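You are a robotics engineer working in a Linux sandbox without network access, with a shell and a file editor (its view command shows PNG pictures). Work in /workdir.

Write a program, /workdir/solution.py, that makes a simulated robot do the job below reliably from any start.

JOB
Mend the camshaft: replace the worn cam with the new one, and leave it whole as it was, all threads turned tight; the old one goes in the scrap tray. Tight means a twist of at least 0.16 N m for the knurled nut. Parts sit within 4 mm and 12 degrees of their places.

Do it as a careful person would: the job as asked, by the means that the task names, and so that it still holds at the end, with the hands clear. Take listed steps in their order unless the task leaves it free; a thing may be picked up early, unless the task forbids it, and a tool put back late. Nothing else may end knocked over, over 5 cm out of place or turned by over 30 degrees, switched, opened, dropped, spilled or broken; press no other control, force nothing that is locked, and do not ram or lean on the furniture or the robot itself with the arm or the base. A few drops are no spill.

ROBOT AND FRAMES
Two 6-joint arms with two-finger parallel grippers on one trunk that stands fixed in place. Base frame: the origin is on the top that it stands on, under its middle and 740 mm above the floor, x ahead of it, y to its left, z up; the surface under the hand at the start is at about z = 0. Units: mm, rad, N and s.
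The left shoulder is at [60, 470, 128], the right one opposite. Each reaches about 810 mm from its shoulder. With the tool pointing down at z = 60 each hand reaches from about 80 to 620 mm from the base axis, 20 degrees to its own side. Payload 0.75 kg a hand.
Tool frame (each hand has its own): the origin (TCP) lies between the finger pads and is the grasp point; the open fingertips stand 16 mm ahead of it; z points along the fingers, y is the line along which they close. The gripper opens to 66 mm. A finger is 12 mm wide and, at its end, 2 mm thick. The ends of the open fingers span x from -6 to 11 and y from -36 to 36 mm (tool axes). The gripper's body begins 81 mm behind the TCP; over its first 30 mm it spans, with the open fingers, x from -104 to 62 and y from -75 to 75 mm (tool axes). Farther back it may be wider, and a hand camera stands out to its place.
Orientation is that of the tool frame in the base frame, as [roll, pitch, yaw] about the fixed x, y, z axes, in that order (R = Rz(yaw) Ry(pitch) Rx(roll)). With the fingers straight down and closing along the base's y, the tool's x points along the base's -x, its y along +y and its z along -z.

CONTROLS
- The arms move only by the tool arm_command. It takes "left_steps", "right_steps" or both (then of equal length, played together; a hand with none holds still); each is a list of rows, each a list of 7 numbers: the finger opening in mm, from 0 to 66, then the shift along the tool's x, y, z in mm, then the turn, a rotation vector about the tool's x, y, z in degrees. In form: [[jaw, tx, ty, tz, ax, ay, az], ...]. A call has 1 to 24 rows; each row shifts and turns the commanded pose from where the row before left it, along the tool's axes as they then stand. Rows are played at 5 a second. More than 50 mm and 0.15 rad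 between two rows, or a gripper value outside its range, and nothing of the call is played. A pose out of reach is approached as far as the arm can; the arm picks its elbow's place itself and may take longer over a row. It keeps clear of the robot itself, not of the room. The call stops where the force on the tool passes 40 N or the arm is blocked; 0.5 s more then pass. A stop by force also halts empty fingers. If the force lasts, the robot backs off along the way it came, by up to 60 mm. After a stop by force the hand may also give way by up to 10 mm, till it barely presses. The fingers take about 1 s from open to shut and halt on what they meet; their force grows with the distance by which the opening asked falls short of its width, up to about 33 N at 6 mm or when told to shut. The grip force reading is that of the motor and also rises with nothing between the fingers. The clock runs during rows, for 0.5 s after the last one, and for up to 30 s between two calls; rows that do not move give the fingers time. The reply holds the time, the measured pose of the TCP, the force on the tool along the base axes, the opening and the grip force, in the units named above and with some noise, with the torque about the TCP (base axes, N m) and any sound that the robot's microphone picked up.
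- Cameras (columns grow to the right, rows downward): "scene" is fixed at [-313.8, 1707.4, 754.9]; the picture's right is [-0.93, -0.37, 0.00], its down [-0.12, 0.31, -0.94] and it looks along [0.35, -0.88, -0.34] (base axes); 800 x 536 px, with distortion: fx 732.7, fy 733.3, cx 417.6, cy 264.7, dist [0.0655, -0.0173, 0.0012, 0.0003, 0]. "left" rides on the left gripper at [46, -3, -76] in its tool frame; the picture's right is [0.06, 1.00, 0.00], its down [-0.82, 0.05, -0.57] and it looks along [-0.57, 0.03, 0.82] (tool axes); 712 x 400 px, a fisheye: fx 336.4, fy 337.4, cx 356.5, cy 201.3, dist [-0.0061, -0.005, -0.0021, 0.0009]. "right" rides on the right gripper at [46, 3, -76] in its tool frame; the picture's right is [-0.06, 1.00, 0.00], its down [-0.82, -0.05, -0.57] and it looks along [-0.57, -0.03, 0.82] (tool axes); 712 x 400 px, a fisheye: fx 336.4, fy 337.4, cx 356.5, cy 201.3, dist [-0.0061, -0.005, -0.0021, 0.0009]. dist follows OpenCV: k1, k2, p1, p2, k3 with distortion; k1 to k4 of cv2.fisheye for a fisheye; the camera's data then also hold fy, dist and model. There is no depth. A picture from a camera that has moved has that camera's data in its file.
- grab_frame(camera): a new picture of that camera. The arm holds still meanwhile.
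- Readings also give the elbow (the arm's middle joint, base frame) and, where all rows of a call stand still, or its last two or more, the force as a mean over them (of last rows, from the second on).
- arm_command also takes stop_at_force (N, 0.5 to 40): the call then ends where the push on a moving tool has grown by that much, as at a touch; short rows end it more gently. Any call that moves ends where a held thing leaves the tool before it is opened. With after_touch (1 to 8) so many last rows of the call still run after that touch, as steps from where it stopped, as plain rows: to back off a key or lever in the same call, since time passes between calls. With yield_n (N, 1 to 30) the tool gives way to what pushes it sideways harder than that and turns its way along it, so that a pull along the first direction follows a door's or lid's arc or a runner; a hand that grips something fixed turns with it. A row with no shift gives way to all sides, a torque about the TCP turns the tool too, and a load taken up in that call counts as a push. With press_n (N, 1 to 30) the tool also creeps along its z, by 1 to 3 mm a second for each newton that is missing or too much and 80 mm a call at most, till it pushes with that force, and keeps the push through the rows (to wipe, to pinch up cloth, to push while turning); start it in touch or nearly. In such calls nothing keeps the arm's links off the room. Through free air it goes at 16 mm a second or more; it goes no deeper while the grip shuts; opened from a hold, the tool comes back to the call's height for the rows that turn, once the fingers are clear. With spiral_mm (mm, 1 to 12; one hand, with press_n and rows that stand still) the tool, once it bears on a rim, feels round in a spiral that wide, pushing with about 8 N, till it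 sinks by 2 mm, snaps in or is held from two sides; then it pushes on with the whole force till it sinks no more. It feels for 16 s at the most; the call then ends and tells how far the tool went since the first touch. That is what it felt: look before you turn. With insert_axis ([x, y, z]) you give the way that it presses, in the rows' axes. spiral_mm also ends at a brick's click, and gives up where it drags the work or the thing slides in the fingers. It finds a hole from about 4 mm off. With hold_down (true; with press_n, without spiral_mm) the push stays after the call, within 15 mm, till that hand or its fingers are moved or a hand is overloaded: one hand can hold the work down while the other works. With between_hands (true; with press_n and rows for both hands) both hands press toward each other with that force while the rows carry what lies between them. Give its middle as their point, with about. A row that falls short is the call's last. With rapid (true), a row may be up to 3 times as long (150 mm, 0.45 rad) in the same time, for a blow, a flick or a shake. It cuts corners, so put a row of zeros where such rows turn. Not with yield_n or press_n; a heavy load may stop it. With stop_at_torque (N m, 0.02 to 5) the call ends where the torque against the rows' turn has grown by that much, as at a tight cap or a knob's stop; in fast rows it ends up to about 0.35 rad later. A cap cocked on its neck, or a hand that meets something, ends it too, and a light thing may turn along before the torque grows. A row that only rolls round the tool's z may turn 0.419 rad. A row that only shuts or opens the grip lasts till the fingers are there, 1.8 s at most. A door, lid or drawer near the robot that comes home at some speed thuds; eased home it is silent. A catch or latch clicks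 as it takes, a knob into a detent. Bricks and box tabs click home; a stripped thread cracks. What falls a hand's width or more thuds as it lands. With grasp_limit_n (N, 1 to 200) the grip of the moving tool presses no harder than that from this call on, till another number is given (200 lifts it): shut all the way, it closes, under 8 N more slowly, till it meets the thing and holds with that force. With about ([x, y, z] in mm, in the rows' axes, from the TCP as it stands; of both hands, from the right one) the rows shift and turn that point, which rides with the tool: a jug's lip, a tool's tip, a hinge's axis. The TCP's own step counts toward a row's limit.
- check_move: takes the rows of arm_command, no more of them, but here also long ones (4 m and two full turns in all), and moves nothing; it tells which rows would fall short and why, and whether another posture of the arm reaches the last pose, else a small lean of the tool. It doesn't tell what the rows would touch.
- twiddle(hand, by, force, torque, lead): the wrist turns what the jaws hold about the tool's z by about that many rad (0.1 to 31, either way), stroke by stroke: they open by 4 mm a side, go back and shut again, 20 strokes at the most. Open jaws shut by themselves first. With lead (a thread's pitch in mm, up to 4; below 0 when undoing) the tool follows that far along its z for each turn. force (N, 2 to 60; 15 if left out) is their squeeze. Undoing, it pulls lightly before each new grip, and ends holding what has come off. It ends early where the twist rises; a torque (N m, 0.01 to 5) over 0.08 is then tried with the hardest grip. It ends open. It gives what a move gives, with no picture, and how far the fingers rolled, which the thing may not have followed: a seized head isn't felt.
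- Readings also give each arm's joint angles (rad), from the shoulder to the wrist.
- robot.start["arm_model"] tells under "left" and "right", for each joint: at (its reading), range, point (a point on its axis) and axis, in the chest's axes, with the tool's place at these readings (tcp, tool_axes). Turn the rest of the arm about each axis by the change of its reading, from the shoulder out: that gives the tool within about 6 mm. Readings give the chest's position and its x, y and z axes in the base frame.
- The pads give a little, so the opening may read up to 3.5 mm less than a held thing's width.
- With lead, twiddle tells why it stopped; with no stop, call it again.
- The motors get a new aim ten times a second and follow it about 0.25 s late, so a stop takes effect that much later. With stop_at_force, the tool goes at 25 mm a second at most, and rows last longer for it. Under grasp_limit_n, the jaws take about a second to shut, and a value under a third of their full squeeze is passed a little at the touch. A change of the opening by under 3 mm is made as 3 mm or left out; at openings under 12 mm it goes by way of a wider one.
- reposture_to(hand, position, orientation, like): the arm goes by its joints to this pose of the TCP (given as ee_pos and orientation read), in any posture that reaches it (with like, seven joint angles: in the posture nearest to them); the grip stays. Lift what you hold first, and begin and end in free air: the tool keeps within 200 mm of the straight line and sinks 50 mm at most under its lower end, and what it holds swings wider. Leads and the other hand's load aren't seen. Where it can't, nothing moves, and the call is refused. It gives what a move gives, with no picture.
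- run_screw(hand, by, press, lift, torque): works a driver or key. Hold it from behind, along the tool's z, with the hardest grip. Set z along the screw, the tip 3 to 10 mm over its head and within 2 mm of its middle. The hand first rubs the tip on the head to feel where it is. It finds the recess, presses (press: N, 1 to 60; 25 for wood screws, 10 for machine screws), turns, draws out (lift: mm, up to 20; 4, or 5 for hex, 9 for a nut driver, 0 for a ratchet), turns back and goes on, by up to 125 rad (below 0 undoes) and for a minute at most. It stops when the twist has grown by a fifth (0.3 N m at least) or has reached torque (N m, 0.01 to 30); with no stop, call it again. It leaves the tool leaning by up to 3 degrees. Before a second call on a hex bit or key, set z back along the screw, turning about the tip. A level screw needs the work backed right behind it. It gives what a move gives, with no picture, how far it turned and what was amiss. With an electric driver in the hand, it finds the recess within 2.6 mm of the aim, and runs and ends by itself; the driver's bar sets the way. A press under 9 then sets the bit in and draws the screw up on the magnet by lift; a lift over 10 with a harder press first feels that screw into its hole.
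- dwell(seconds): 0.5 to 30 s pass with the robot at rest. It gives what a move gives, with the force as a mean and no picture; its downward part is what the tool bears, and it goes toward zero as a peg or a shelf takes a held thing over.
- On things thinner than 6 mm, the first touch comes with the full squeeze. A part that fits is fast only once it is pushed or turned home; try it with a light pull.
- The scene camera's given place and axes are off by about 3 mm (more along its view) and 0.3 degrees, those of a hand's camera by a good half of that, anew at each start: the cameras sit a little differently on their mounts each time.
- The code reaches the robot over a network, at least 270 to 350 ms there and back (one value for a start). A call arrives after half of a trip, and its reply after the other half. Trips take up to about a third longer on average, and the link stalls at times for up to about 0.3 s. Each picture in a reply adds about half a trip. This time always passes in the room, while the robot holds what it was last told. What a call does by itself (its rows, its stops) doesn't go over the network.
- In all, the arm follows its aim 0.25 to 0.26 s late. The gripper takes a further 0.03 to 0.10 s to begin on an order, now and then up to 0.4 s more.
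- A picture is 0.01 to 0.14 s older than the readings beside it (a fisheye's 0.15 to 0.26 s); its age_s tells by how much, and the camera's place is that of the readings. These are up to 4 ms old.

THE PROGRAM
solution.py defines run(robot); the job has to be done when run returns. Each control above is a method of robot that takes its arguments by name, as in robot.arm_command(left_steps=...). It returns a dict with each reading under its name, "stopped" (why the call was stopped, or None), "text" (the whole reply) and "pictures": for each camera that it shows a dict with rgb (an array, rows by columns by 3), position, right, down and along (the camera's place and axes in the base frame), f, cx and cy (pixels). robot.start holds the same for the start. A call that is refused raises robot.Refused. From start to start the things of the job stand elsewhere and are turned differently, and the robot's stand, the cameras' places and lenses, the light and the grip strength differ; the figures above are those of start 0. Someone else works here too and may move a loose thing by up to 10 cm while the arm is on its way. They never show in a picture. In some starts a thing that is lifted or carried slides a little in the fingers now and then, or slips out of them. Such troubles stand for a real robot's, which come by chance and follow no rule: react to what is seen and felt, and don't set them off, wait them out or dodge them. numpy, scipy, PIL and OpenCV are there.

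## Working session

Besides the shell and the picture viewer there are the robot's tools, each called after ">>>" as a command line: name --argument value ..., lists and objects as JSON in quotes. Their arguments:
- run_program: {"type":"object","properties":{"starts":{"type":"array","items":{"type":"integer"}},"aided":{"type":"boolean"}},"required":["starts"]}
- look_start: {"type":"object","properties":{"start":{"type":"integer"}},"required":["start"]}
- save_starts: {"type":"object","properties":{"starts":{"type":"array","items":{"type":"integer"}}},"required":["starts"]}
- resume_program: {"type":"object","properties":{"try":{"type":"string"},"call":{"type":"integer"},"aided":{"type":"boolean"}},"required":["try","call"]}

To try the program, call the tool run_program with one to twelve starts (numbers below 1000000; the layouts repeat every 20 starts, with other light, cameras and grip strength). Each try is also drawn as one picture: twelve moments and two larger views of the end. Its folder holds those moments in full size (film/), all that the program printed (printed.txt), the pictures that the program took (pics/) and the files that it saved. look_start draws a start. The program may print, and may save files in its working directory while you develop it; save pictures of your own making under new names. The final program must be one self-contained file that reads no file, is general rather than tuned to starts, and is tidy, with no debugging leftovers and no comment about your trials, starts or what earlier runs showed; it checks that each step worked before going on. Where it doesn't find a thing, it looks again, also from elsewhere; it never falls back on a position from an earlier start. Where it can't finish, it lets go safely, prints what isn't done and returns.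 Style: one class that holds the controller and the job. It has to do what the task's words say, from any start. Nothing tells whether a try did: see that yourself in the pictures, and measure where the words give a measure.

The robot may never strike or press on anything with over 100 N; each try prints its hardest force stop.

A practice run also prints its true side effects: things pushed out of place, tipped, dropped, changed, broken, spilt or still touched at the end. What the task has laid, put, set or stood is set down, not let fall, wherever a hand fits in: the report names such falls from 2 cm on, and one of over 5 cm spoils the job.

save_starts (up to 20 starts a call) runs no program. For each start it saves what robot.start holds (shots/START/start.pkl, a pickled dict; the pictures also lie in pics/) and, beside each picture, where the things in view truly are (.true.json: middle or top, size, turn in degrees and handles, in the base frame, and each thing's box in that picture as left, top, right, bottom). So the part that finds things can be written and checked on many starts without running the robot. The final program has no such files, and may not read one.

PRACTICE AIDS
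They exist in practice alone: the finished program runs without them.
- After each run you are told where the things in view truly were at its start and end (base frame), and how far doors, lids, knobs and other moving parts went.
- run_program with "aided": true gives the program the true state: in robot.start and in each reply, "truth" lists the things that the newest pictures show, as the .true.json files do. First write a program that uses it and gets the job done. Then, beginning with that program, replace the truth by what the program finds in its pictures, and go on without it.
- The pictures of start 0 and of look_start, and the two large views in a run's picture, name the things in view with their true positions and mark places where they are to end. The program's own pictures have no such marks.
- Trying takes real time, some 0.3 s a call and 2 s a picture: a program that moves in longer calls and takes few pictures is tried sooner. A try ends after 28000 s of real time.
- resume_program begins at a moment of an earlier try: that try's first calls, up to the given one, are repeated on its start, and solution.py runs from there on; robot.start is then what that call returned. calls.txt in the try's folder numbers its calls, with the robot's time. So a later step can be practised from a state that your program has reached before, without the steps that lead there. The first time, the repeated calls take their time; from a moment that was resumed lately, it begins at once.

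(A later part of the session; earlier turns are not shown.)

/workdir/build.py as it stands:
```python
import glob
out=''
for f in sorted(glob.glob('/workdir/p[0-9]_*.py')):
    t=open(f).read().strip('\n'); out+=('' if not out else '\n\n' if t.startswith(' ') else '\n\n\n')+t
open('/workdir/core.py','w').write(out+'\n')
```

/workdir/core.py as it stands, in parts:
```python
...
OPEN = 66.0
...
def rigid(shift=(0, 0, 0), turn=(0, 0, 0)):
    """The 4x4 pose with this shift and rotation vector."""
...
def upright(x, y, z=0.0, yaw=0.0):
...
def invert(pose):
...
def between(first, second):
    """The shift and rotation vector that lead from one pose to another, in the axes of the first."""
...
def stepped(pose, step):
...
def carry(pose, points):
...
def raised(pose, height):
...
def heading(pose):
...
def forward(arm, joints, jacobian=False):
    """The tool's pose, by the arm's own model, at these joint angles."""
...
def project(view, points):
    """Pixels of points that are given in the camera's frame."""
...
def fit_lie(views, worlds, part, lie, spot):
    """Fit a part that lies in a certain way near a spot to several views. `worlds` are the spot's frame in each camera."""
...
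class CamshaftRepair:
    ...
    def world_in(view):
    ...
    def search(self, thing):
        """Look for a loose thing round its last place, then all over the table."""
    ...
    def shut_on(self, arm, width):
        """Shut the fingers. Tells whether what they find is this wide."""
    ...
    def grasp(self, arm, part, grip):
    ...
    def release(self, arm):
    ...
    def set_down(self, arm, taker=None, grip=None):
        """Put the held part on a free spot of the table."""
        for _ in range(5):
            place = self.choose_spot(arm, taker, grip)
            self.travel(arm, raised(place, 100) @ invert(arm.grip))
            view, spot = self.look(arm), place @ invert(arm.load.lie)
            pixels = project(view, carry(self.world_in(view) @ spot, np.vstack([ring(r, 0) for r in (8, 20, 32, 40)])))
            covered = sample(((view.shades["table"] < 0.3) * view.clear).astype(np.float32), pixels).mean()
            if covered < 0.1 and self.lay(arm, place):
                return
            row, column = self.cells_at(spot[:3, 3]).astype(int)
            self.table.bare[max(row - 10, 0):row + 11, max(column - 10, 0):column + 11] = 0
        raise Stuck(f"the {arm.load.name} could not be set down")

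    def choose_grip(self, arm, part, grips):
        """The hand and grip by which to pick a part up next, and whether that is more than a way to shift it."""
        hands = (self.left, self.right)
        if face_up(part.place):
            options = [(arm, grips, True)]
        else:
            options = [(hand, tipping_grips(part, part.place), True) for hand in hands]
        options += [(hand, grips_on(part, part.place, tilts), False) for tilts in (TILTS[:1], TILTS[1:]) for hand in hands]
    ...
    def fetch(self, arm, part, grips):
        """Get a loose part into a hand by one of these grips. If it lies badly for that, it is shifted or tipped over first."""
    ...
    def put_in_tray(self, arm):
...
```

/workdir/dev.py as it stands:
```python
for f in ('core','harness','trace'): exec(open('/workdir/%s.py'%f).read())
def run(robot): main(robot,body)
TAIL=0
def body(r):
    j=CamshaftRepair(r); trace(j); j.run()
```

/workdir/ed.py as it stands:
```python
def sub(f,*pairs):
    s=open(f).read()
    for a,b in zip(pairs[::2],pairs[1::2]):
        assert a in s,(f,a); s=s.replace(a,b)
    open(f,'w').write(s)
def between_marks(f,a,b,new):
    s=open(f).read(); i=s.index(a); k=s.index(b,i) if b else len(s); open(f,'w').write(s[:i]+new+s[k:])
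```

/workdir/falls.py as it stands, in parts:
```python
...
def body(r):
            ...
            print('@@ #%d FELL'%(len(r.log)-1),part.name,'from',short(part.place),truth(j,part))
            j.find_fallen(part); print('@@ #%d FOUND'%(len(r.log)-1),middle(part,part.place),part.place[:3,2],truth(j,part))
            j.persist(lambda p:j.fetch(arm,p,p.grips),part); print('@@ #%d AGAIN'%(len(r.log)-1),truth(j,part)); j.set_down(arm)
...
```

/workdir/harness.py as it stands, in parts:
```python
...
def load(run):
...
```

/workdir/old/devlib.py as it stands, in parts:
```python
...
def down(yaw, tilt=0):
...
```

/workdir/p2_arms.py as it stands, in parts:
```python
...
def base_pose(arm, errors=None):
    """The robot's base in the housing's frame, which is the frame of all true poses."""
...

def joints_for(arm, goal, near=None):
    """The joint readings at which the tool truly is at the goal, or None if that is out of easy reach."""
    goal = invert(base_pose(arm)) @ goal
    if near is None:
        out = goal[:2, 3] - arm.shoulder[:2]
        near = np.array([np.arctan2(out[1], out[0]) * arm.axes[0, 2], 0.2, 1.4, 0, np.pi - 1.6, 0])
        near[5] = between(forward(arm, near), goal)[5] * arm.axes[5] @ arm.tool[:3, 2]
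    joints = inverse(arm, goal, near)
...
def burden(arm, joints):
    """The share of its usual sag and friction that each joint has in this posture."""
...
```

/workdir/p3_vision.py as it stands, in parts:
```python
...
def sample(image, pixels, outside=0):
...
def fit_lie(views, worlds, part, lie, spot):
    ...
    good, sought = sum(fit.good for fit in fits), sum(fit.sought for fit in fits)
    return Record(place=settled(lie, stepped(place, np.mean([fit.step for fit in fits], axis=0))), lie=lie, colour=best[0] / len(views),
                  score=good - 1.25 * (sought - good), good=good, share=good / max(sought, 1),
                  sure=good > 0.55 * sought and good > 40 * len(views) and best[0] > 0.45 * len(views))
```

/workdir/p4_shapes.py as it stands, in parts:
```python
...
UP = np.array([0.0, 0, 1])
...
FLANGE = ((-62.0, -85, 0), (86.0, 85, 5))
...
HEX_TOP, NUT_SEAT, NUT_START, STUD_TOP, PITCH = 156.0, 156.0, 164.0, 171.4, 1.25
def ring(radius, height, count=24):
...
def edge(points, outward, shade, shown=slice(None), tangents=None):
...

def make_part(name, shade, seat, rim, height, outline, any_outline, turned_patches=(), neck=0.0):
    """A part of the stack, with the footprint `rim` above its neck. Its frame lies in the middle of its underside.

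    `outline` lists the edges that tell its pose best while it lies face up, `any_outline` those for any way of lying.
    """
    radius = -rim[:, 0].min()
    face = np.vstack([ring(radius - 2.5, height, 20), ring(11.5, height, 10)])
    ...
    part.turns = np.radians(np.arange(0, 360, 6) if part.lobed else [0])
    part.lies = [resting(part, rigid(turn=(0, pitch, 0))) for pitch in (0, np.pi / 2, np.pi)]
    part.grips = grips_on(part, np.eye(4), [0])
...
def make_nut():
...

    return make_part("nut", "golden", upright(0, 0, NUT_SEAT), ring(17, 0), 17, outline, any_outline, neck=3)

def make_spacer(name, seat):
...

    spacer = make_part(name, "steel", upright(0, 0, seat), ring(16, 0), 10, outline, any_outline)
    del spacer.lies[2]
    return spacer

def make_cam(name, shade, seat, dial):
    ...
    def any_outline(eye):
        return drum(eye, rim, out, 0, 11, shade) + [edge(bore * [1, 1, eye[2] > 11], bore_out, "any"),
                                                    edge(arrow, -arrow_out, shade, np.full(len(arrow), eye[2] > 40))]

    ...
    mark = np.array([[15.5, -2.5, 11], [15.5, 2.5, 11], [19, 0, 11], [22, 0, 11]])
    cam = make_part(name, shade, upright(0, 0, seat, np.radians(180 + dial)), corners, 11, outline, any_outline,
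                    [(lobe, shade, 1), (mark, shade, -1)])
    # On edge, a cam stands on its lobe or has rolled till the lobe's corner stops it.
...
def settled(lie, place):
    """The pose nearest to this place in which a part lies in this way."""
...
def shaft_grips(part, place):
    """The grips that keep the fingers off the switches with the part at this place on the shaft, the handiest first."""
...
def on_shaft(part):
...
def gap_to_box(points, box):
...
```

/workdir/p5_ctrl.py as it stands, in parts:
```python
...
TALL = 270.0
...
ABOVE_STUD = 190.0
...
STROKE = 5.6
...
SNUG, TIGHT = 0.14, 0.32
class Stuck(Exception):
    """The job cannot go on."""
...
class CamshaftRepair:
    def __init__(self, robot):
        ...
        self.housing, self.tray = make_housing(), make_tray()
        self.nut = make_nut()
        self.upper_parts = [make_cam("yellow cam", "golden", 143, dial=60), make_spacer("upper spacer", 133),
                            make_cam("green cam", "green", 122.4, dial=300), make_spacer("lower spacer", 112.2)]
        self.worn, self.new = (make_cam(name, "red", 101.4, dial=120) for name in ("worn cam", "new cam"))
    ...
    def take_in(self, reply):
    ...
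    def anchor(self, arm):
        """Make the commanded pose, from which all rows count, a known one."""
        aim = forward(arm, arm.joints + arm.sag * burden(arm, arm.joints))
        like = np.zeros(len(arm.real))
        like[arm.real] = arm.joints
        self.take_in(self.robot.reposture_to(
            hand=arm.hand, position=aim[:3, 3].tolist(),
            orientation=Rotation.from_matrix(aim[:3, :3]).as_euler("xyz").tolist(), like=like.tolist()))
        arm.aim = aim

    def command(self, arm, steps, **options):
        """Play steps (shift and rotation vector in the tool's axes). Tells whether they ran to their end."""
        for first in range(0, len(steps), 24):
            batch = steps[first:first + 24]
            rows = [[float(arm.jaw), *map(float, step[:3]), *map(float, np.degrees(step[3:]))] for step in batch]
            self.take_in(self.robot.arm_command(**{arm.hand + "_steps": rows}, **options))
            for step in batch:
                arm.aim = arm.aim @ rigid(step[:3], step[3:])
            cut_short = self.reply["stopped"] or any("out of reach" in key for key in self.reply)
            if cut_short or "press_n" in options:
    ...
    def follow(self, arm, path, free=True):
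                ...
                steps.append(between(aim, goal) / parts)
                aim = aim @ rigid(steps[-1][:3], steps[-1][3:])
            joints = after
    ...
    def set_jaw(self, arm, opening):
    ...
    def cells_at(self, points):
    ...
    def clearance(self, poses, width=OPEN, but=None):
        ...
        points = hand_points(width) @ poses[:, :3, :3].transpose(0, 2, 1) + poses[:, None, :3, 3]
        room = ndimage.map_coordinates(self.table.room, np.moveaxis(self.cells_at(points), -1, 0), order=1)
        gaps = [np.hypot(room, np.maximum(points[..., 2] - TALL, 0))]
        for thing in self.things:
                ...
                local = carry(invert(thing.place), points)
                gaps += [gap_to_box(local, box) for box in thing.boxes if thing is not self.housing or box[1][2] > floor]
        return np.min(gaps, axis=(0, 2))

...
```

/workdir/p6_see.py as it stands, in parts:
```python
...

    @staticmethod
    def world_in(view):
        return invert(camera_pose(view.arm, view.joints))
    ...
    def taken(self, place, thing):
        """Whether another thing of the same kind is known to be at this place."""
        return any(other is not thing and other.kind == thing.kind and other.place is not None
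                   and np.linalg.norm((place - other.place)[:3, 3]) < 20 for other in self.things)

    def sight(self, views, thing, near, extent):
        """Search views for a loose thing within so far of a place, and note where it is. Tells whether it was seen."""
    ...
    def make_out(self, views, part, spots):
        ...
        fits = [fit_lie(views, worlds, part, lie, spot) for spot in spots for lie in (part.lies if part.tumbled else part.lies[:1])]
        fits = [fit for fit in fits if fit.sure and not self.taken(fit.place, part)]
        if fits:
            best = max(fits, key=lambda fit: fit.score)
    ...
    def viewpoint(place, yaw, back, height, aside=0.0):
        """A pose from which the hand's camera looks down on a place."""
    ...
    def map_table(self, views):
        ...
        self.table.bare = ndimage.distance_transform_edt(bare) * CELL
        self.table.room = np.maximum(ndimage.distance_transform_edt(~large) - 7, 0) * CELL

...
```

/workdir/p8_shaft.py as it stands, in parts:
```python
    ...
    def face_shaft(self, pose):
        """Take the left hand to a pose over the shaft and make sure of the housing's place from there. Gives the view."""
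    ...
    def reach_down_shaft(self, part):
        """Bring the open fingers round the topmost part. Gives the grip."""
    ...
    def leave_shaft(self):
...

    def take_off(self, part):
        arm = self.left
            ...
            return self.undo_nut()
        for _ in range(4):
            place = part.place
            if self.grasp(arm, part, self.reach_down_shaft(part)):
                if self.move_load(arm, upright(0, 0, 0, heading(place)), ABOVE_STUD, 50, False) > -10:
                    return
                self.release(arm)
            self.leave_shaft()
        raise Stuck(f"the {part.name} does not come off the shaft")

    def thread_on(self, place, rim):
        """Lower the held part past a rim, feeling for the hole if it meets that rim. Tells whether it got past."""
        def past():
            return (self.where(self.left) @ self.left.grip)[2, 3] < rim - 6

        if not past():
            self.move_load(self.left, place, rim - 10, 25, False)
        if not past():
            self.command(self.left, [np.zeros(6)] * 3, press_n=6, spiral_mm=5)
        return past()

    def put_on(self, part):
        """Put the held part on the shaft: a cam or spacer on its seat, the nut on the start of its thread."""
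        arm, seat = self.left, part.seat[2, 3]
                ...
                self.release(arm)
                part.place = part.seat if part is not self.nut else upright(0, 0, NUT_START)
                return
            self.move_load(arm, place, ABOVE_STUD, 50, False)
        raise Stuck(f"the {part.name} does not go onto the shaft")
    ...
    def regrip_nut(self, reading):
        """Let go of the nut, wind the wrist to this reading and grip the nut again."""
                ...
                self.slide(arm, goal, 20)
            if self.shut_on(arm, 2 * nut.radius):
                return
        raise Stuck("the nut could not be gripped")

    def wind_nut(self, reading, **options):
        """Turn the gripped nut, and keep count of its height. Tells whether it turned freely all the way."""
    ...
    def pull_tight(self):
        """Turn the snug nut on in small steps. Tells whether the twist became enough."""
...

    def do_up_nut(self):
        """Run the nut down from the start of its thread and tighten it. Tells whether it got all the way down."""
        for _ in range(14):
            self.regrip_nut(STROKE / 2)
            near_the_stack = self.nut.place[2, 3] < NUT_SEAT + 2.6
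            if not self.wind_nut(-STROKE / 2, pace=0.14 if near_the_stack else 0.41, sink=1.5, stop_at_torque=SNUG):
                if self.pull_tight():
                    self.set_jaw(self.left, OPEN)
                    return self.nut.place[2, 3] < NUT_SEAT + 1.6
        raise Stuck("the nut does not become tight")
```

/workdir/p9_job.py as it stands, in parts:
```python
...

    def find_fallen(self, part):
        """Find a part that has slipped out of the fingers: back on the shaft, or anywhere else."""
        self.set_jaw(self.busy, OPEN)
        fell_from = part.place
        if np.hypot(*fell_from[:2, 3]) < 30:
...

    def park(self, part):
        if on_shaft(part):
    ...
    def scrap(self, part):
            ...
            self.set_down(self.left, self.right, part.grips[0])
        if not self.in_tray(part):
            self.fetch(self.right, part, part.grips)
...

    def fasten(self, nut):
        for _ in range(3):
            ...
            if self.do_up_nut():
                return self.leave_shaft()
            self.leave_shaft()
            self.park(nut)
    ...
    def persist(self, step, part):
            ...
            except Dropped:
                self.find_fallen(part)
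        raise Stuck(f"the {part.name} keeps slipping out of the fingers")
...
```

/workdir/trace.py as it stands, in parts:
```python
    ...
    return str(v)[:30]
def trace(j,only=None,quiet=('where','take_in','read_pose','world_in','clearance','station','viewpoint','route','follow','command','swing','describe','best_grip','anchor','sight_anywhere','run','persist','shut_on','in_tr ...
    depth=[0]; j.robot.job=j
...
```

```bash
cd /workdir && python3 - <<'E'
from ed import *
sub('p2_arms.py','''    goal = invert(base_pose(arm)) @ goal
    if near is None:''','''    goal = invert(base_pose(arm)) @ goal
    behind_the_post = goal[0, 3] < arm.shoulder[0] and goal[1, 3] * arm.side < 0
    if behind_the_post:
        return None
    if near is None:''') if 'def joints_for' in open('p2_arms.py').read() else print('nope')
sub('p3_vision.py','''    return Record(place=settled(lie, stepped(place, np.mean([fit.step for fit in fits], axis=0))), lie=lie, colour=best[0] / len(views),
                  score=good - 1.25 * (sought - good), good=good, share=good / max(sought, 1),
                  sure=good > 0.55 * sought and good > 40 * len(views) and best[0] > 0.45 * len(views))''',
'''    return Record(place=settled(lie, stepped(place, np.mean([fit.step for fit in fits], axis=0))), lie=lie, colour=best[0] / len(views),
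                  score=good - 1.25 * (sought - good) + 100 * best[0], good=good, share=good / max(sought, 1),
                  sure=good > 0.55 * sought and good > 40 * len(views) and best[0] > 0.45 * len(views))''')
sub('p4_shapes.py',
'def make_part(name, shade, seat, rim, height, outline, any_outline, turned_patches=(), neck=0.0):','def make_part(name, shade, seat, rim, height, outline, any_outline, pitches, turned_patches=(), neck=0.0):',
'''`any_outline` those for any way of lying.
''','''`any_outline` those for any way of lying.
    `pitches` are the angles, in degrees from face up, at which it may come to rest or to lean after a fall.
''',
'for pitch in (0, np.pi / 2, np.pi)]','for pitch in np.radians(pitches)]',
'''    return make_part("nut", "golden", upright(0, 0, NUT_SEAT), ring(17, 0), 17, outline, any_outline, neck=3)''',
'''    return make_part("nut", "golden", upright(0, 0, NUT_START), ring(17, 0), 17, outline, any_outline, (0, 50, 90, 130, 180), neck=3)''',
'''    spacer = make_part(name, "steel", upright(0, 0, seat), ring(16, 0), 10, outline, any_outline)
    del spacer.lies[2]
    return spacer''','''    return make_part(name, "steel", upright(0, 0, seat), ring(16, 0), 10, outline, any_outline, (0, 50, 90))''',
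'''corners, 11, outline, any_outline,
                    [(lobe''','''corners, 11, outline, any_outline,
                    (0, 90, 180), [(lobe''')
sub('p5_ctrl.py','''        self.nut = make_nut()
''','''        self.nut = make_nut()
        self.nut.place = upright(0, 0, NUT_SEAT)
''',
'''        aim = forward(arm, arm.joints + arm.sag * burden(arm, arm.joints))
        like = np.zeros(len(arm.real))
        like[arm.real] = arm.joints
        self.take_in(self.robot.reposture_to(
            hand=arm.hand, position=aim[:3, 3].tolist(),
            orientation=Rotation.from_matrix(aim[:3, :3]).as_euler("xyz").tolist(), like=like.tolist()))
        arm.aim = aim

    def command''','''        for _ in range(5):
            arm.aim = forward(arm, arm.joints + arm.sag * burden(arm, arm.joints))
            like = np.zeros(len(arm.real))
            like[arm.real] = arm.joints
            try:
                return self.take_in(self.robot.reposture_to(
                    hand=arm.hand, position=arm.aim[:3, 3].tolist(),
                    orientation=Rotation.from_matrix(arm.aim[:3, :3]).as_euler("xyz").tolist(), like=like.tolist()))
            except self.robot.Refused:
                self.play(arm, [np.r_[20 * UP @ arm.aim[:3, :3], 0, 0, 0]])
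        raise Stuck(f"the {arm.hand} arm is hemmed in")

    def play(self, arm, steps, **options):
        rows = [[float(arm.jaw), *map(float, step[:3]), *map(float, np.degrees(step[3:]))] for step in steps]
        self.take_in(self.robot.arm_command(**{arm.hand + "_steps": rows}, **options))
        for step in steps:
            arm.aim = stepped(arm.aim, step)

    def command''',
'a known one."""','a known one. Where that is refused, the hand first rises."""',
'''            batch = steps[first:first + 24]
            rows = [[float(arm.jaw), *map(float, step[:3]), *map(float, np.degrees(step[3:]))] for step in batch]
            self.take_in(self.robot.arm_command(**{arm.hand + "_steps": rows}, **options))
            for step in batch:
                arm.aim = arm.aim @ rigid(step[:3], step[3:])
''','''            self.play(arm, steps[first:first + 24], **options)
''',
'aim = aim @ rigid(steps[-1][:3], steps[-1][3:])','aim = stepped(aim, steps[-1])',
'''                gaps += [gap_to_box(local, box) for box in thing.boxes if thing is not self.housing or box[1][2] > floor]
''','''                # The flange is so low that a finger which comes down on it can still grip.
                gaps += [np.maximum(gap_to_box(local, box), 2 * (box is FLANGE))
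                         for box in thing.boxes if thing is not self.housing or box[1][2] > floor]
''')
sub('p6_see.py','''< 20 for other''','''< 15 for other''',
'''        fits = [fit for fit in fits if fit.sure and not self.taken(fit.place, part)]
''','''        fits = [fit for fit in fits if fit.sure and self.room_at(fit.place[:3, 3]) > 0 and not self.taken(fit.place, part)]
''')
sub('p5_ctrl.py','''    @staticmethod
    def floor_at''','''    def room_at(self, points):
        """How far points lie, on the level, from anything large and unknown."""
        return sample(self.table.room, np.atleast_2d(self.cells_at(points))[..., ::-1])

    @staticmethod
    def floor_at''',
'''        room = ndimage.map_coordinates(self.table.room, np.moveaxis(self.cells_at(points), -1, 0), order=1)
        gaps = [np.hypot(room, np.maximum(points[..., 2] - TALL, 0))]''','''        gaps = [np.hypot(self.room_at(points), np.maximum(points[..., 2] - TALL, 0))]''')
sub('p8_shaft.py','''    def take_off(self, part):''','''    def check_shaft(self, part):
        """Tell whether a part is on the shaft, and note how it sits. Where looking leaves doubt, the fingers feel for it."""
        seated = upright(0, 0, part.seat[2, 3], heading(part.place))
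        for yaw in (0, 0.6, -0.6):
            view = self.face_shaft(self.viewpoint(np.eye(4), yaw, 25, ABOVE_STUD + 20))
            for near in (seated, raised(seated, HEX_TOP - seated[2, 3])):
                if self.sight([view], part, near, 0) and on_shaft(part):
                    return True
        part.place = seated
        there = self.grasp(self.left, part, self.reach_down_shaft(part))
        if there:
            self.release(self.left)
        self.leave_shaft()
        return there

    def take_off(self, part):''',
'''                part.place = part.seat if part is not self.nut else upright(0, 0, NUT_START)
                return
''','''                return self.leave_shaft()
''',
'''            if self.shut_on(arm, 2 * nut.radius):
                return
        raise Stuck("the nut could not be gripped")''','''            if self.shut_on(arm, 2 * nut.radius):
                return
        raise Dropped''')
between_marks('p8_shaft.py','    def do_up_nut',None,'''    def do_up_nut(self):
        """Run the nut down its thread till it proves tight under two grips in a row. Tells whether it got all the way down."""
        proofs = 0
        for _ in range(16):
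            self.regrip_nut(STROKE / 2)
            pace = 0.14 if self.nut.place[2, 3] < NUT_SEAT + 2.6 else 0.41
            snug = proofs or not self.wind_nut(-STROKE / 2, pace=pace, sink=1.5, stop_at_torque=SNUG)
            proofs = proofs + 1 if snug and self.pull_tight() else 0
            if proofs == 2:
                self.set_jaw(self.left, OPEN)
                return self.nut.place[2, 3] < NUT_SEAT + 1.6
        raise Stuck("the nut does not become tight")
''')
between_marks('p9_job.py','    def find_fallen','    def park','''    def locate(self, part):
        """Find a part that has left the fingers: on the shaft, or anywhere else."""
        left_at = part.place
        if np.hypot(*left_at[:2, 3]) > 30 or not self.check_shaft(part):
            part.place, part.tumbled = left_at, True
            self.search(part)

''')
between_marks('p9_job.py','        if not self.in_tray(part):','    def fasten','''        for _ in range(4):
            if self.in_tray(part):
                return
            self.fetch(self.right, part, part.grips)
            self.put_in_tray(self.right)
            self.search(self.tray)
        raise Stuck(f"the {part.name} does not stay in the scrap tray")

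    def mount(self, part):
        for _ in range(4):
            if on_shaft(part):
                miss = between(part.seat, part.place)
                if abs(miss[2]) < 7 and (abs(miss[5]) < 0.4 or not part.lobed):
                    part.place = part.seat
                    return
                self.park(part)
            self.fetch(self.left, part, shaft_grips(part, part.seat))
            self.put_on(part)
            self.locate(part)
        raise Stuck(f"the {part.name} does not stay on its seat")

''')
sub('p9_job.py','''                self.find_fallen(part)''','''                self.set_jaw(self.busy, OPEN)
                self.locate(part)''')
sub('falls.py','find_fallen','locate')
sub('trace.py',"'floor_at',","'floor_at','room_at','play',")
E
sed -i 's/self.table.room = np.maximum(ndimage.distance_transform_edt(~large) - 7, 0) \* CELL/self.table.room = np.maximum(ndimage.distance_transform_edt(~large) - 7, 0).astype(np.float32) * CELL/' p6_see.py
python3 build.py && python3 - <<'E'
from t6 import *
e=lambda t:t['tilt']>45; f=lambda t:t['tilt']<45 and t['centre'][2]<20
test('033_start33','nut',lambda j:j.nut,296,320,e)
test('033_start35','nut',lambda j:j.nut,121,150,e)
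test('031_start40','nut',lambda j:j.nut,283,600,e,step=9)
test('024_start23','spacer',lambda j:j.upper_parts[1],256,700,e,step=2)
test('031_start33','nut',lambda j:j.nut,0,600,f,step=5)
test('031_start33','spacer',lambda j:j.upper_parts[1],0,600,f,step=5)
E
```

```text
33 301 d299 ob11 tilt 46 -> 1  118(0.65 0.97)  167(0.85 0.99)   26(0.39 0.64)   98(0.55 0.98)   68(0.46 0.99) [-2.  1. -0.] [0.  0.8 0.6] 0.3s
33 303 d252 ob21 tilt 46 -> 1   95(0.54 0.99)  162(0.83 0.99)   39(0.41 0.71)   72(0.47 0.99)   48(0.39 0.99) [-1.  1. -1.] [0.  0.8 0.6] 0.3s
33 305 d252 ob21 tilt 46 -> 1   48(0.44 0.74)  161(0.84 1.00)   79(0.55 0.82)  103(0.57 1.00)   15(0.36 0.75) [-2.  2.  1.] [0.  0.8 0.6] 0.3s
33 307 d250 ob22 tilt 46 -> 3   90(0.52 0.99)   86(0.50 0.99)    6(0.33 0.72)   93(0.54 0.99)   42(0.38 0.96) [-1.  4.  3.] [-0.1 -0.8 -0.6] 0.3s
33 309 d252 ob21 tilt 46 -> 1   57(0.47 0.77)  147(0.79 0.98)   98(0.62 0.78)  119(0.63 0.98)  -12(0.26 0.79) [-2.  1.  2.] [0.  0.8 0.6] 0.3s
33 311 d311 ob19 tilt 46 -> 1   55(0.49 0.70)  163(0.86 0.98)   93(0.58 0.87)  126(0.67 0.93)   -3(0.33 0.68) [-3.  1.  1.] [-0.   0.8  0.6] 0.3s
33 313 d255 ob21 tilt 46 -> 1  100(0.57 0.98)  157(0.81 0.98)   23(0.39 0.72)   82(0.51 0.98)   52(0.41 0.99) [-1.  1. -1.] [0.  0.8 0.6] 0.3s
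33 315 d257 ob22 tilt 46 -> 1   48(0.45 0.72)  162(0.87 0.96)   94(0.59 0.83)  107(0.61 0.92)    0(0.32 0.74) [-2.  1.  2.] [0.  0.8 0.6] 0.3s
33 317 d256 ob21 tilt 46 -> 1   79(0.47 0.99)  164(0.84 0.98)   41(0.42 0.72)   74(0.47 0.99)   45(0.38 0.99) [-1.  1. -1.] [0.  0.8 0.6] 0.3s
33 319 d257 ob21 tilt 46 -> 1   55(0.47 0.75)  150(0.80 0.99)   90(0.59 0.79)  106(0.58 0.99)    4(0.32 0.78) [-2.  1.  1.] [0.  0.8 0.6] 0.3s
35 125 d327 ob24 tilt 180 -> 4  153(0.86 0.83)  123(0.71 0.89)   37(0.43 0.75)  154(0.78 0.89)  160(0.77 0.94) [-2.  1. -0.] [ 0.  0. -1.] 0.3s
35 127 d194 ob29 tilt 180 -> 0  136(0.73 0.98)   80(0.54 0.85)   28(0.34 0.91)   55(0.45 0.87)  136(0.67 0.99) [-2.  2. -4.] [0. 0. 1.] 0.3s
35 129 d193 ob29 tilt 180 -> 4  140(0.76 0.93)  112(0.67 0.87)   20(0.32 0.88)   57(0.44 0.92)  165(0.77 0.99) [-2.  0.  0.] [ 0.  0. -1.] 0.3s
35 131 d191 ob29 tilt 180 -> 4  131(0.72 0.95)   86(0.56 0.86)    0(0.25 0.87)   75(0.52 0.87)  154(0.73 1.00) [-2.  0. -2.] [ 0. -0. -1.] 0.3s
35 133 d192 ob29 tilt 180 -> 0  154(0.80 0.97)  109(0.65 0.89)   32(0.37 0.85)   76(0.51 0.90)  145(0.70 1.00) [-3.  0. -2.] [0. 0. 1.] 0.3s
35 143 d320 ob21 tilt 180 -> 4  130(0.71 0.96)  112(0.67 0.88)   43(0.46 0.71)  111(0.63 0.88)  139(0.72 0.87) [-1.  0. -2.] [ 0.  0. -1.] 0.3s
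35 145 d192 ob29 tilt 180 -> 4  137(0.75 0.94)   70(0.50 0.83)   36(0.40 0.83)  103(0.60 0.88)  147(0.71 1.00) [-2.  0. -1.] [ 0.  0. -1.] 0.3s
35 147 d192 ob29 tilt 180 -> 4  141(0.75 0.96)   69(0.49 0.85)    3(0.29 0.80)  109(0.62 0.89)  165(0.77 1.00) [-1. -0. -0.] [ 0.  0. -1.] 0.3s
40 286 d313 ob22 tilt 90 -> 2  -16(0.27 0.48)   15(0.34 0.59)  190(0.87 0.89)   -9(0.34 0.54)  -43(0.27 0.46) [-1. -1. -0.] [-0.9 -0.3  0. ] 0.3s
40 343 d174 ob23 tilt 90 -> 1   -9(0.29 0.51)   48(0.46 0.68)   22(0.35 0.99)  -41(0.20 0.62)  -56(0.22 0.49) [-4. -1.  2.] [0.6 0.5 0.6] 0.3s
40 381 d313 ob21 tilt 90 -> 2    5(0.35 0.52)  126(0.78 0.78)  156(0.77 0.91)   76(0.57 0.72)    1(0.38 0.55) [0. 0. 0.] [-0.9 -0.3  0. ] 0.3s
40 430 d175 ob22 tilt 90 -> 2    0(0.33 0.51)   36(0.43 0.64)  132(0.70 0.98)  -27(0.25 0.60)  -41(0.26 0.50) [ 0. -0.  1.] [-0.9 -0.3  0. ] 0.3s
40 468 d312 ob21 tilt 90 -> 2    1(0.34 0.50)  123(0.79 0.73)  151(0.77 0.86)   67(0.53 0.74)  -17(0.32 0.56) [1. 1. 0.] [-0.9 -0.3  0. ] 0.3s
40 526 d175 ob24 tilt 90 -> 2  -20(0.24 0.53)   40(0.44 0.66)  140(0.74 0.97)  -44(0.18 0.64)  -44(0.25 0.49) [0. 0. 1.] [-0.9 -0.3  0. ] 0.3s
23 260 d310 ob21 tilt 90 -> 2  -80(0.20 0.39)  -74(0.20 0.43)  135(0.73 0.77) [ 0.  0. -1.] [-0.9  0.5  0. ] 0.2s
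23 264 d313 ob22 tilt 90 -> 2  -88(0.18 0.38)   72(0.61 0.53)  108(0.70 0.62) [-1.  1. -3.] [-0.9  0.5  0. ] 0.2s
23 269 d312 ob22 tilt 90 -> 2  -41(0.31 0.40)  102(0.66 0.67)  128(0.74 0.68) [-0.  1. -3.] [ 0.9 -0.5  0. ] 0.2s
33 186 d278 ob53 tilt 0 -> 0  154(0.83 0.96)   41(0.45 0.74)   31(0.41 0.65)   62(0.53 0.70)   99(0.58 0.94) [-2. -0.  0.] [0. 0. 1.] 0.4s
33 186 d250 ob47 tilt 0 -> 2    7(0.00 0.07)    7(0.00 0.08)   11(0.00 0.12) [  4. -17.  11.] [-0.8  0.6  0. ] 0.2s
```

```bash
cd /workdir && cat > t11.py <<'E'
from t6 import *
import pickle
from multiprocessing import Pool
def job(a):
    run,name=a; rng=np.random.default_rng(0); out=[]
    get={'nut':lambda j:j.nut,'spacer':lambda j:j.upper_parts[1],'yellow':lambda j:j.upper_parts[0]}[name]
    seen={}
    for m,j,v,p,t,c in views_of(run,name,0,900,lambda t:0<t['centre'][2]<30,270):
        key=(tuple(t['centre']),t['tilt']); seen[key]=seen.get(key,0)+1
        if seen[key]>4: continue
        part=get(j); w=j.world_in(v); eye=invert(w)[:3,3]
        px=project(v,carry(w,c))
        if not(60<px[0]<650 and 40<px[1]<300): continue
        F=[fit_lie([v],[w],part,l,(*(c[:2]+rng.uniform(-4,4,2)),0)) for l in part.lies]
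        out.append((run,m,name,t['tilt'],[(f.good,f.good/max(f.share,1e-3)-f.good,f.colour,f.lie[2,2]) for f in F]))
    return out
import glob
runs=[r.split('/')[1] for r in sorted(glob.glob('runs/03[23]_*/log.pkl')+glob.glob('runs/031_start4[013]/log.pkl')+glob.glob('runs/031_start3[38]/log.pkl')+glob.glob('runs/02[5-9]_*/log.pkl')+glob.glob('runs/030*/log.pkl'))]
def safe(a):
    try: return job(a)
    except Exception as e: print(a,repr(e)[:80]); return []
with Pool(2) as P: R=sum(P.map(safe,[(r,n) for r in runs for n in('nut','spacer','yellow')],1),[])
pickle.dump(R,open('lies.pkl','wb')); print(len(R))
E
OMP_NUM_THREADS=1 OPENBLAS_NUM_THREADS=1 timeout 560 python3 t11.py && python3 - <<'E'
import pickle,numpy as np
R=pickle.load(open('/workdir/lies.pkl','rb'))
for pen in (0.5,0.75,1.0,1.25):
  for cw in (50,100,200):
    res={}
    for run,m,name,tilt,F in R:
        F=np.array(F); s=F[:,0]-pen*F[:,1]+cw*F[:,2]; p=np.degrees(np.arccos(np.clip(F[:,3],-1,1)))
        if name=='spacer': tilt=min(tilt,180-tilt)
        ok=abs(p-tilt)<26
        if not ok.any(): continue
        res.setdefault((name[:3],int(round(tilt/45))*45),[]).append(s[ok].max()-s[~ok].max())
    print(pen,cw,' '.join('%s%d:%d/%d(%d)'%(*k,sum(np.array(v)>0),len(v),np.percentile(v,15)) for k,v in sorted(res.items())))
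E
```

```text
179
0.5 50 nut0:31/36(12) nut45:4/4(16) nut90:19/20(3) nut180:16/17(12) spa0:42/47(32) yel0:37/43(3) yel90:4/4(115) yel180:7/8(15)
0.5 100 nut0:31/36(12) nut45:4/4(16) nut90:19/20(19) nut180:16/17(13) spa0:42/47(32) yel0:37/43(0) yel90:4/4(133) yel180:7/8(25)
0.5 200 nut0:31/36(11) nut45:4/4(16) nut90:19/20(31) nut180:16/17(14) spa0:42/47(30) yel0:26/43(-8) yel90:4/4(171) yel180:7/8(41)
0.75 50 nut0:32/36(16) nut45:4/4(25) nut90:17/20(7) nut180:16/17(8) spa0:44/47(38) yel0:37/43(0) yel90:4/4(131) yel180:7/8(19)
0.75 100 nut0:32/36(16) nut45:4/4(25) nut90:19/20(14) nut180:16/17(9) spa0:43/47(37) yel0:35/43(-2) yel90:4/4(149) yel180:7/8(30)
0.75 200 nut0:32/36(15) nut45:4/4(25) nut90:19/20(33) nut180:16/17(10) spa0:43/47(34) yel0:25/43(-9) yel90:4/4(187) yel180:7/8(47)
1.0 50 nut0:32/36(18) nut45:4/4(34) nut90:17/20(9) nut180:15/17(4) spa0:44/47(43) yel0:35/43(-1) yel90:4/4(147) yel180:7/8(23)
1.0 100 nut0:32/36(19) nut45:4/4(34) nut90:17/20(17) nut180:16/17(5) spa0:43/47(41) yel0:33/43(-4) yel90:4/4(166) yel180:7/8(34)
1.0 200 nut0:32/36(18) nut45:4/4(34) nut90:19/20(29) nut180:16/17(6) spa0:43/47(39) yel0:23/43(-10) yel90:4/4(203) yel180:7/8(54)
1.25 50 nut0:32/36(20) nut45:4/4(43) nut90:17/20(9) nut180:14/17(0) spa0:44/47(47) yel0:34/43(-4) yel90:4/4(163) yel180:7/8(28)
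1.25 100 nut0:32/36(21) nut45:4/4(43) nut90:17/20(19) nut180:14/17(1) spa0:43/47(46) yel0:27/43(-6) yel90:4/4(182) yel180:7/8(38)
1.25 200 nut0:32/36(21) nut45:4/4(43) nut90:19/20(26) nut180:16/17(3) spa0:43/47(44) yel0:22/43(-13) yel90:4/4(219) yel180:7/8(59)
```

```bash
cd /workdir && python3 - <<'E'
import pickle,numpy as np
R=pickle.load(open('/workdir/lies.pkl','rb'))
pen,cw=0.75,70
for run,m,name,tilt,F in R:
    F=np.array(F); s=F[:,0]-pen*F[:,1]+cw*F[:,2]; p=np.degrees(np.arccos(np.clip(F[:,3],-1,1)))
    if name=='spacer': tilt=min(tilt,180-tilt)
    ok=abs(p-tilt)<26
    if ok.any() and s[ok].max()-s[~ok].max()<4: print(run,m,name,tilt,' '.join('%d:%d-%d/%.2f'%(a,*f[:3]) for a,f in zip(p,F)))
E
```

```text
025_start26 14 nut 90 0:22-80/0.51 50:25-69/0.69 90:27-76/0.66 130:17-113/0.60 180:29-109/0.46
031_start33 186 spacer 0 0:0-0/0.07 50:0-0/0.07 90:0-0/0.12
031_start40 243 nut 0 0:0-0/0.00 50:0-0/0.00 90:0-0/0.00 130:0-0/0.00 180:0-0/0.00
031_start40 311 nut 90 0:30-72/0.50 50:34-57/0.65 90:49-116/0.99 130:26-103/0.62 180:31-107/0.51
031_start40 343 nut 90 0:33-69/0.51 50:38-55/0.67 90:54-111/0.97 130:32-95/0.60 180:34-104/0.51
031_start40 226 spacer 0 0:0-0/0.07 50:0-0/0.07 90:0-0/0.08
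031_start40 207 yellow 0 0:113-24/0.86 90:31-85/0.47 180:99-17/0.93 90:27-110/0.55 90:28-88/0.74
031_start43 233 yellow 0 0:95-14/0.86 90:26-90/0.46 180:83-6/0.93 90:32-75/0.60 90:32-58/0.71
033_start33 157 nut 0 0:0-0/0.07 50:0-0/0.07 90:0-0/0.10 130:0-0/0.09 180:0-0/0.08
033_start33 161 nut 0 0:0-0/0.07 50:0-0/0.07 90:0-0/0.11 130:0-0/0.09 180:0-0/0.09
033_start33 128 spacer 0 0:31-12/0.35 50:32-16/0.38 90:29-13/0.39
033_start33 130 yellow 0 0:13-21/0.21 90:9-21/0.35 180:13-18/0.24 90:18-5/0.23 90:15-8/0.24
033_start33 157 yellow 11 0:96-31/0.70 90:20-95/0.53 180:85-21/0.74 90:21-85/0.52 90:15-100/0.55
033_start35 179 nut 180 0:41-4/0.58 50:37-7/0.57 90:32-39/0.57 130:24-23/0.57 180:39-4/0.56
033_start35 299 nut 0 0:0-0/0.06 50:0-0/0.07 90:0-0/0.10 130:0-0/0.07 180:0-0/0.06
033_start35 129 spacer 0 0:10-0/0.28 50:10-3/0.28 90:19-19/0.30
033_start35 172 yellow 0 0:26-19/0.36 90:15-28/0.36 180:30-4/0.39 90:12-41/0.37 90:16-43/0.39
033_start35 200 yellow 0 0:93-34/0.87 90:29-87/0.40 180:85-21/0.95 90:24-92/0.47 90:23-93/0.50
033_start38 252 yellow 0 0:108-19/0.94 90:17-89/0.41 180:95-11/0.99 90:21-95/0.48 90:24-113/0.54
033_start38 282 yellow 0 0:37-4/0.38 90:12-40/0.22 180:37-4/0.47 90:31-13/0.39 90:12-34/0.24
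033_start38 304 yellow 0 0:38-8/0.39 90:17-34/0.33 180:38-8/0.49 90:23-26/0.43 90:17-80/0.25
033_start38 379 yellow 0 0:110-27/0.85 90:24-92/0.42 180:99-17/0.91 90:29-108/0.44 90:47-69/0.67
033_start38 401 yellow 0 0:26-15/0.38 90:12-27/0.37 180:33-8/0.42 90:11-18/0.30 90:15-66/0.36
033_start38 471 yellow 162 0:57-70/0.49 90:45-61/0.55 180:32-74/0.62 90:35-71/0.50 90:40-75/0.45
033_start45 239 spacer 0 0:19-10/0.29 50:20-8/0.29 90:22-6/0.31
```

```bash
cd /workdir && python3 - <<'E'
from ed import *
sub('p4_shapes.py','edge(arrow, -arrow_out, shade, np.full(len(arrow), eye[2] > 40))]','edge(arrow, -arrow_out, "any", np.full(len(arrow), eye[2] > 40))]')
sub('p3_vision.py','score=good - 1.25 * (sought - good) + 100 * best[0]','score=good - 0.7 * (sought - good) + 100 * best[0]')
E
python3 build.py; OMP_NUM_THREADS=1 OPENBLAS_NUM_THREADS=1 timeout 560 python3 t11.py && python3 - <<'E'
import pickle,numpy as np
R=pickle.load(open('/workdir/lies.pkl','rb'))
for pen in (0.5,0.7,1.0):
  for cw in (100,):
    res={}
    for run,m,name,tilt,F in R:
        F=np.array(F); s=F[:,0]-pen*F[:,1]+cw*F[:,2]; p=np.degrees(np.arccos(np.clip(F[:,3],-1,1)))
        if name=='spacer': tilt=min(tilt,180-tilt)
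        ok=abs(p-tilt)<26
        if not ok.any() or F[:,2].max()<0.6: continue
        res.setdefault((name[:3],int(round(tilt/45))*45),[]).append(s[ok].max()-s[~ok].max())
    print(pen,cw,' '.join('%s%d:%d/%d(%d)'%(*k,sum(np.array(v)>0),len(v),np.percentile(v,15)) for k,v in sorted(res.items())))
E
cp dev.py solution.py
```

```text
179
0.5 100 nut0:30/31(16) nut45:4/4(16) nut90:19/20(19) nut180:16/16(15) spa0:38/38(50) yel0:37/38(12) yel90:4/4(133) yel180:7/8(5)
0.7 100 nut0:31/31(19) nut45:4/4(23) nut90:19/20(13) nut180:16/16(12) spa0:38/38(57) yel0:37/38(11) yel90:4/4(146) yel180:7/8(9)
1.0 100 nut0:31/31(25) nut45:4/4(34) nut90:17/20(17) nut180:16/16(7) spa0:38/38(67) yel0:37/38(9) yel90:4/4(166) yel180:7/8(14)
```

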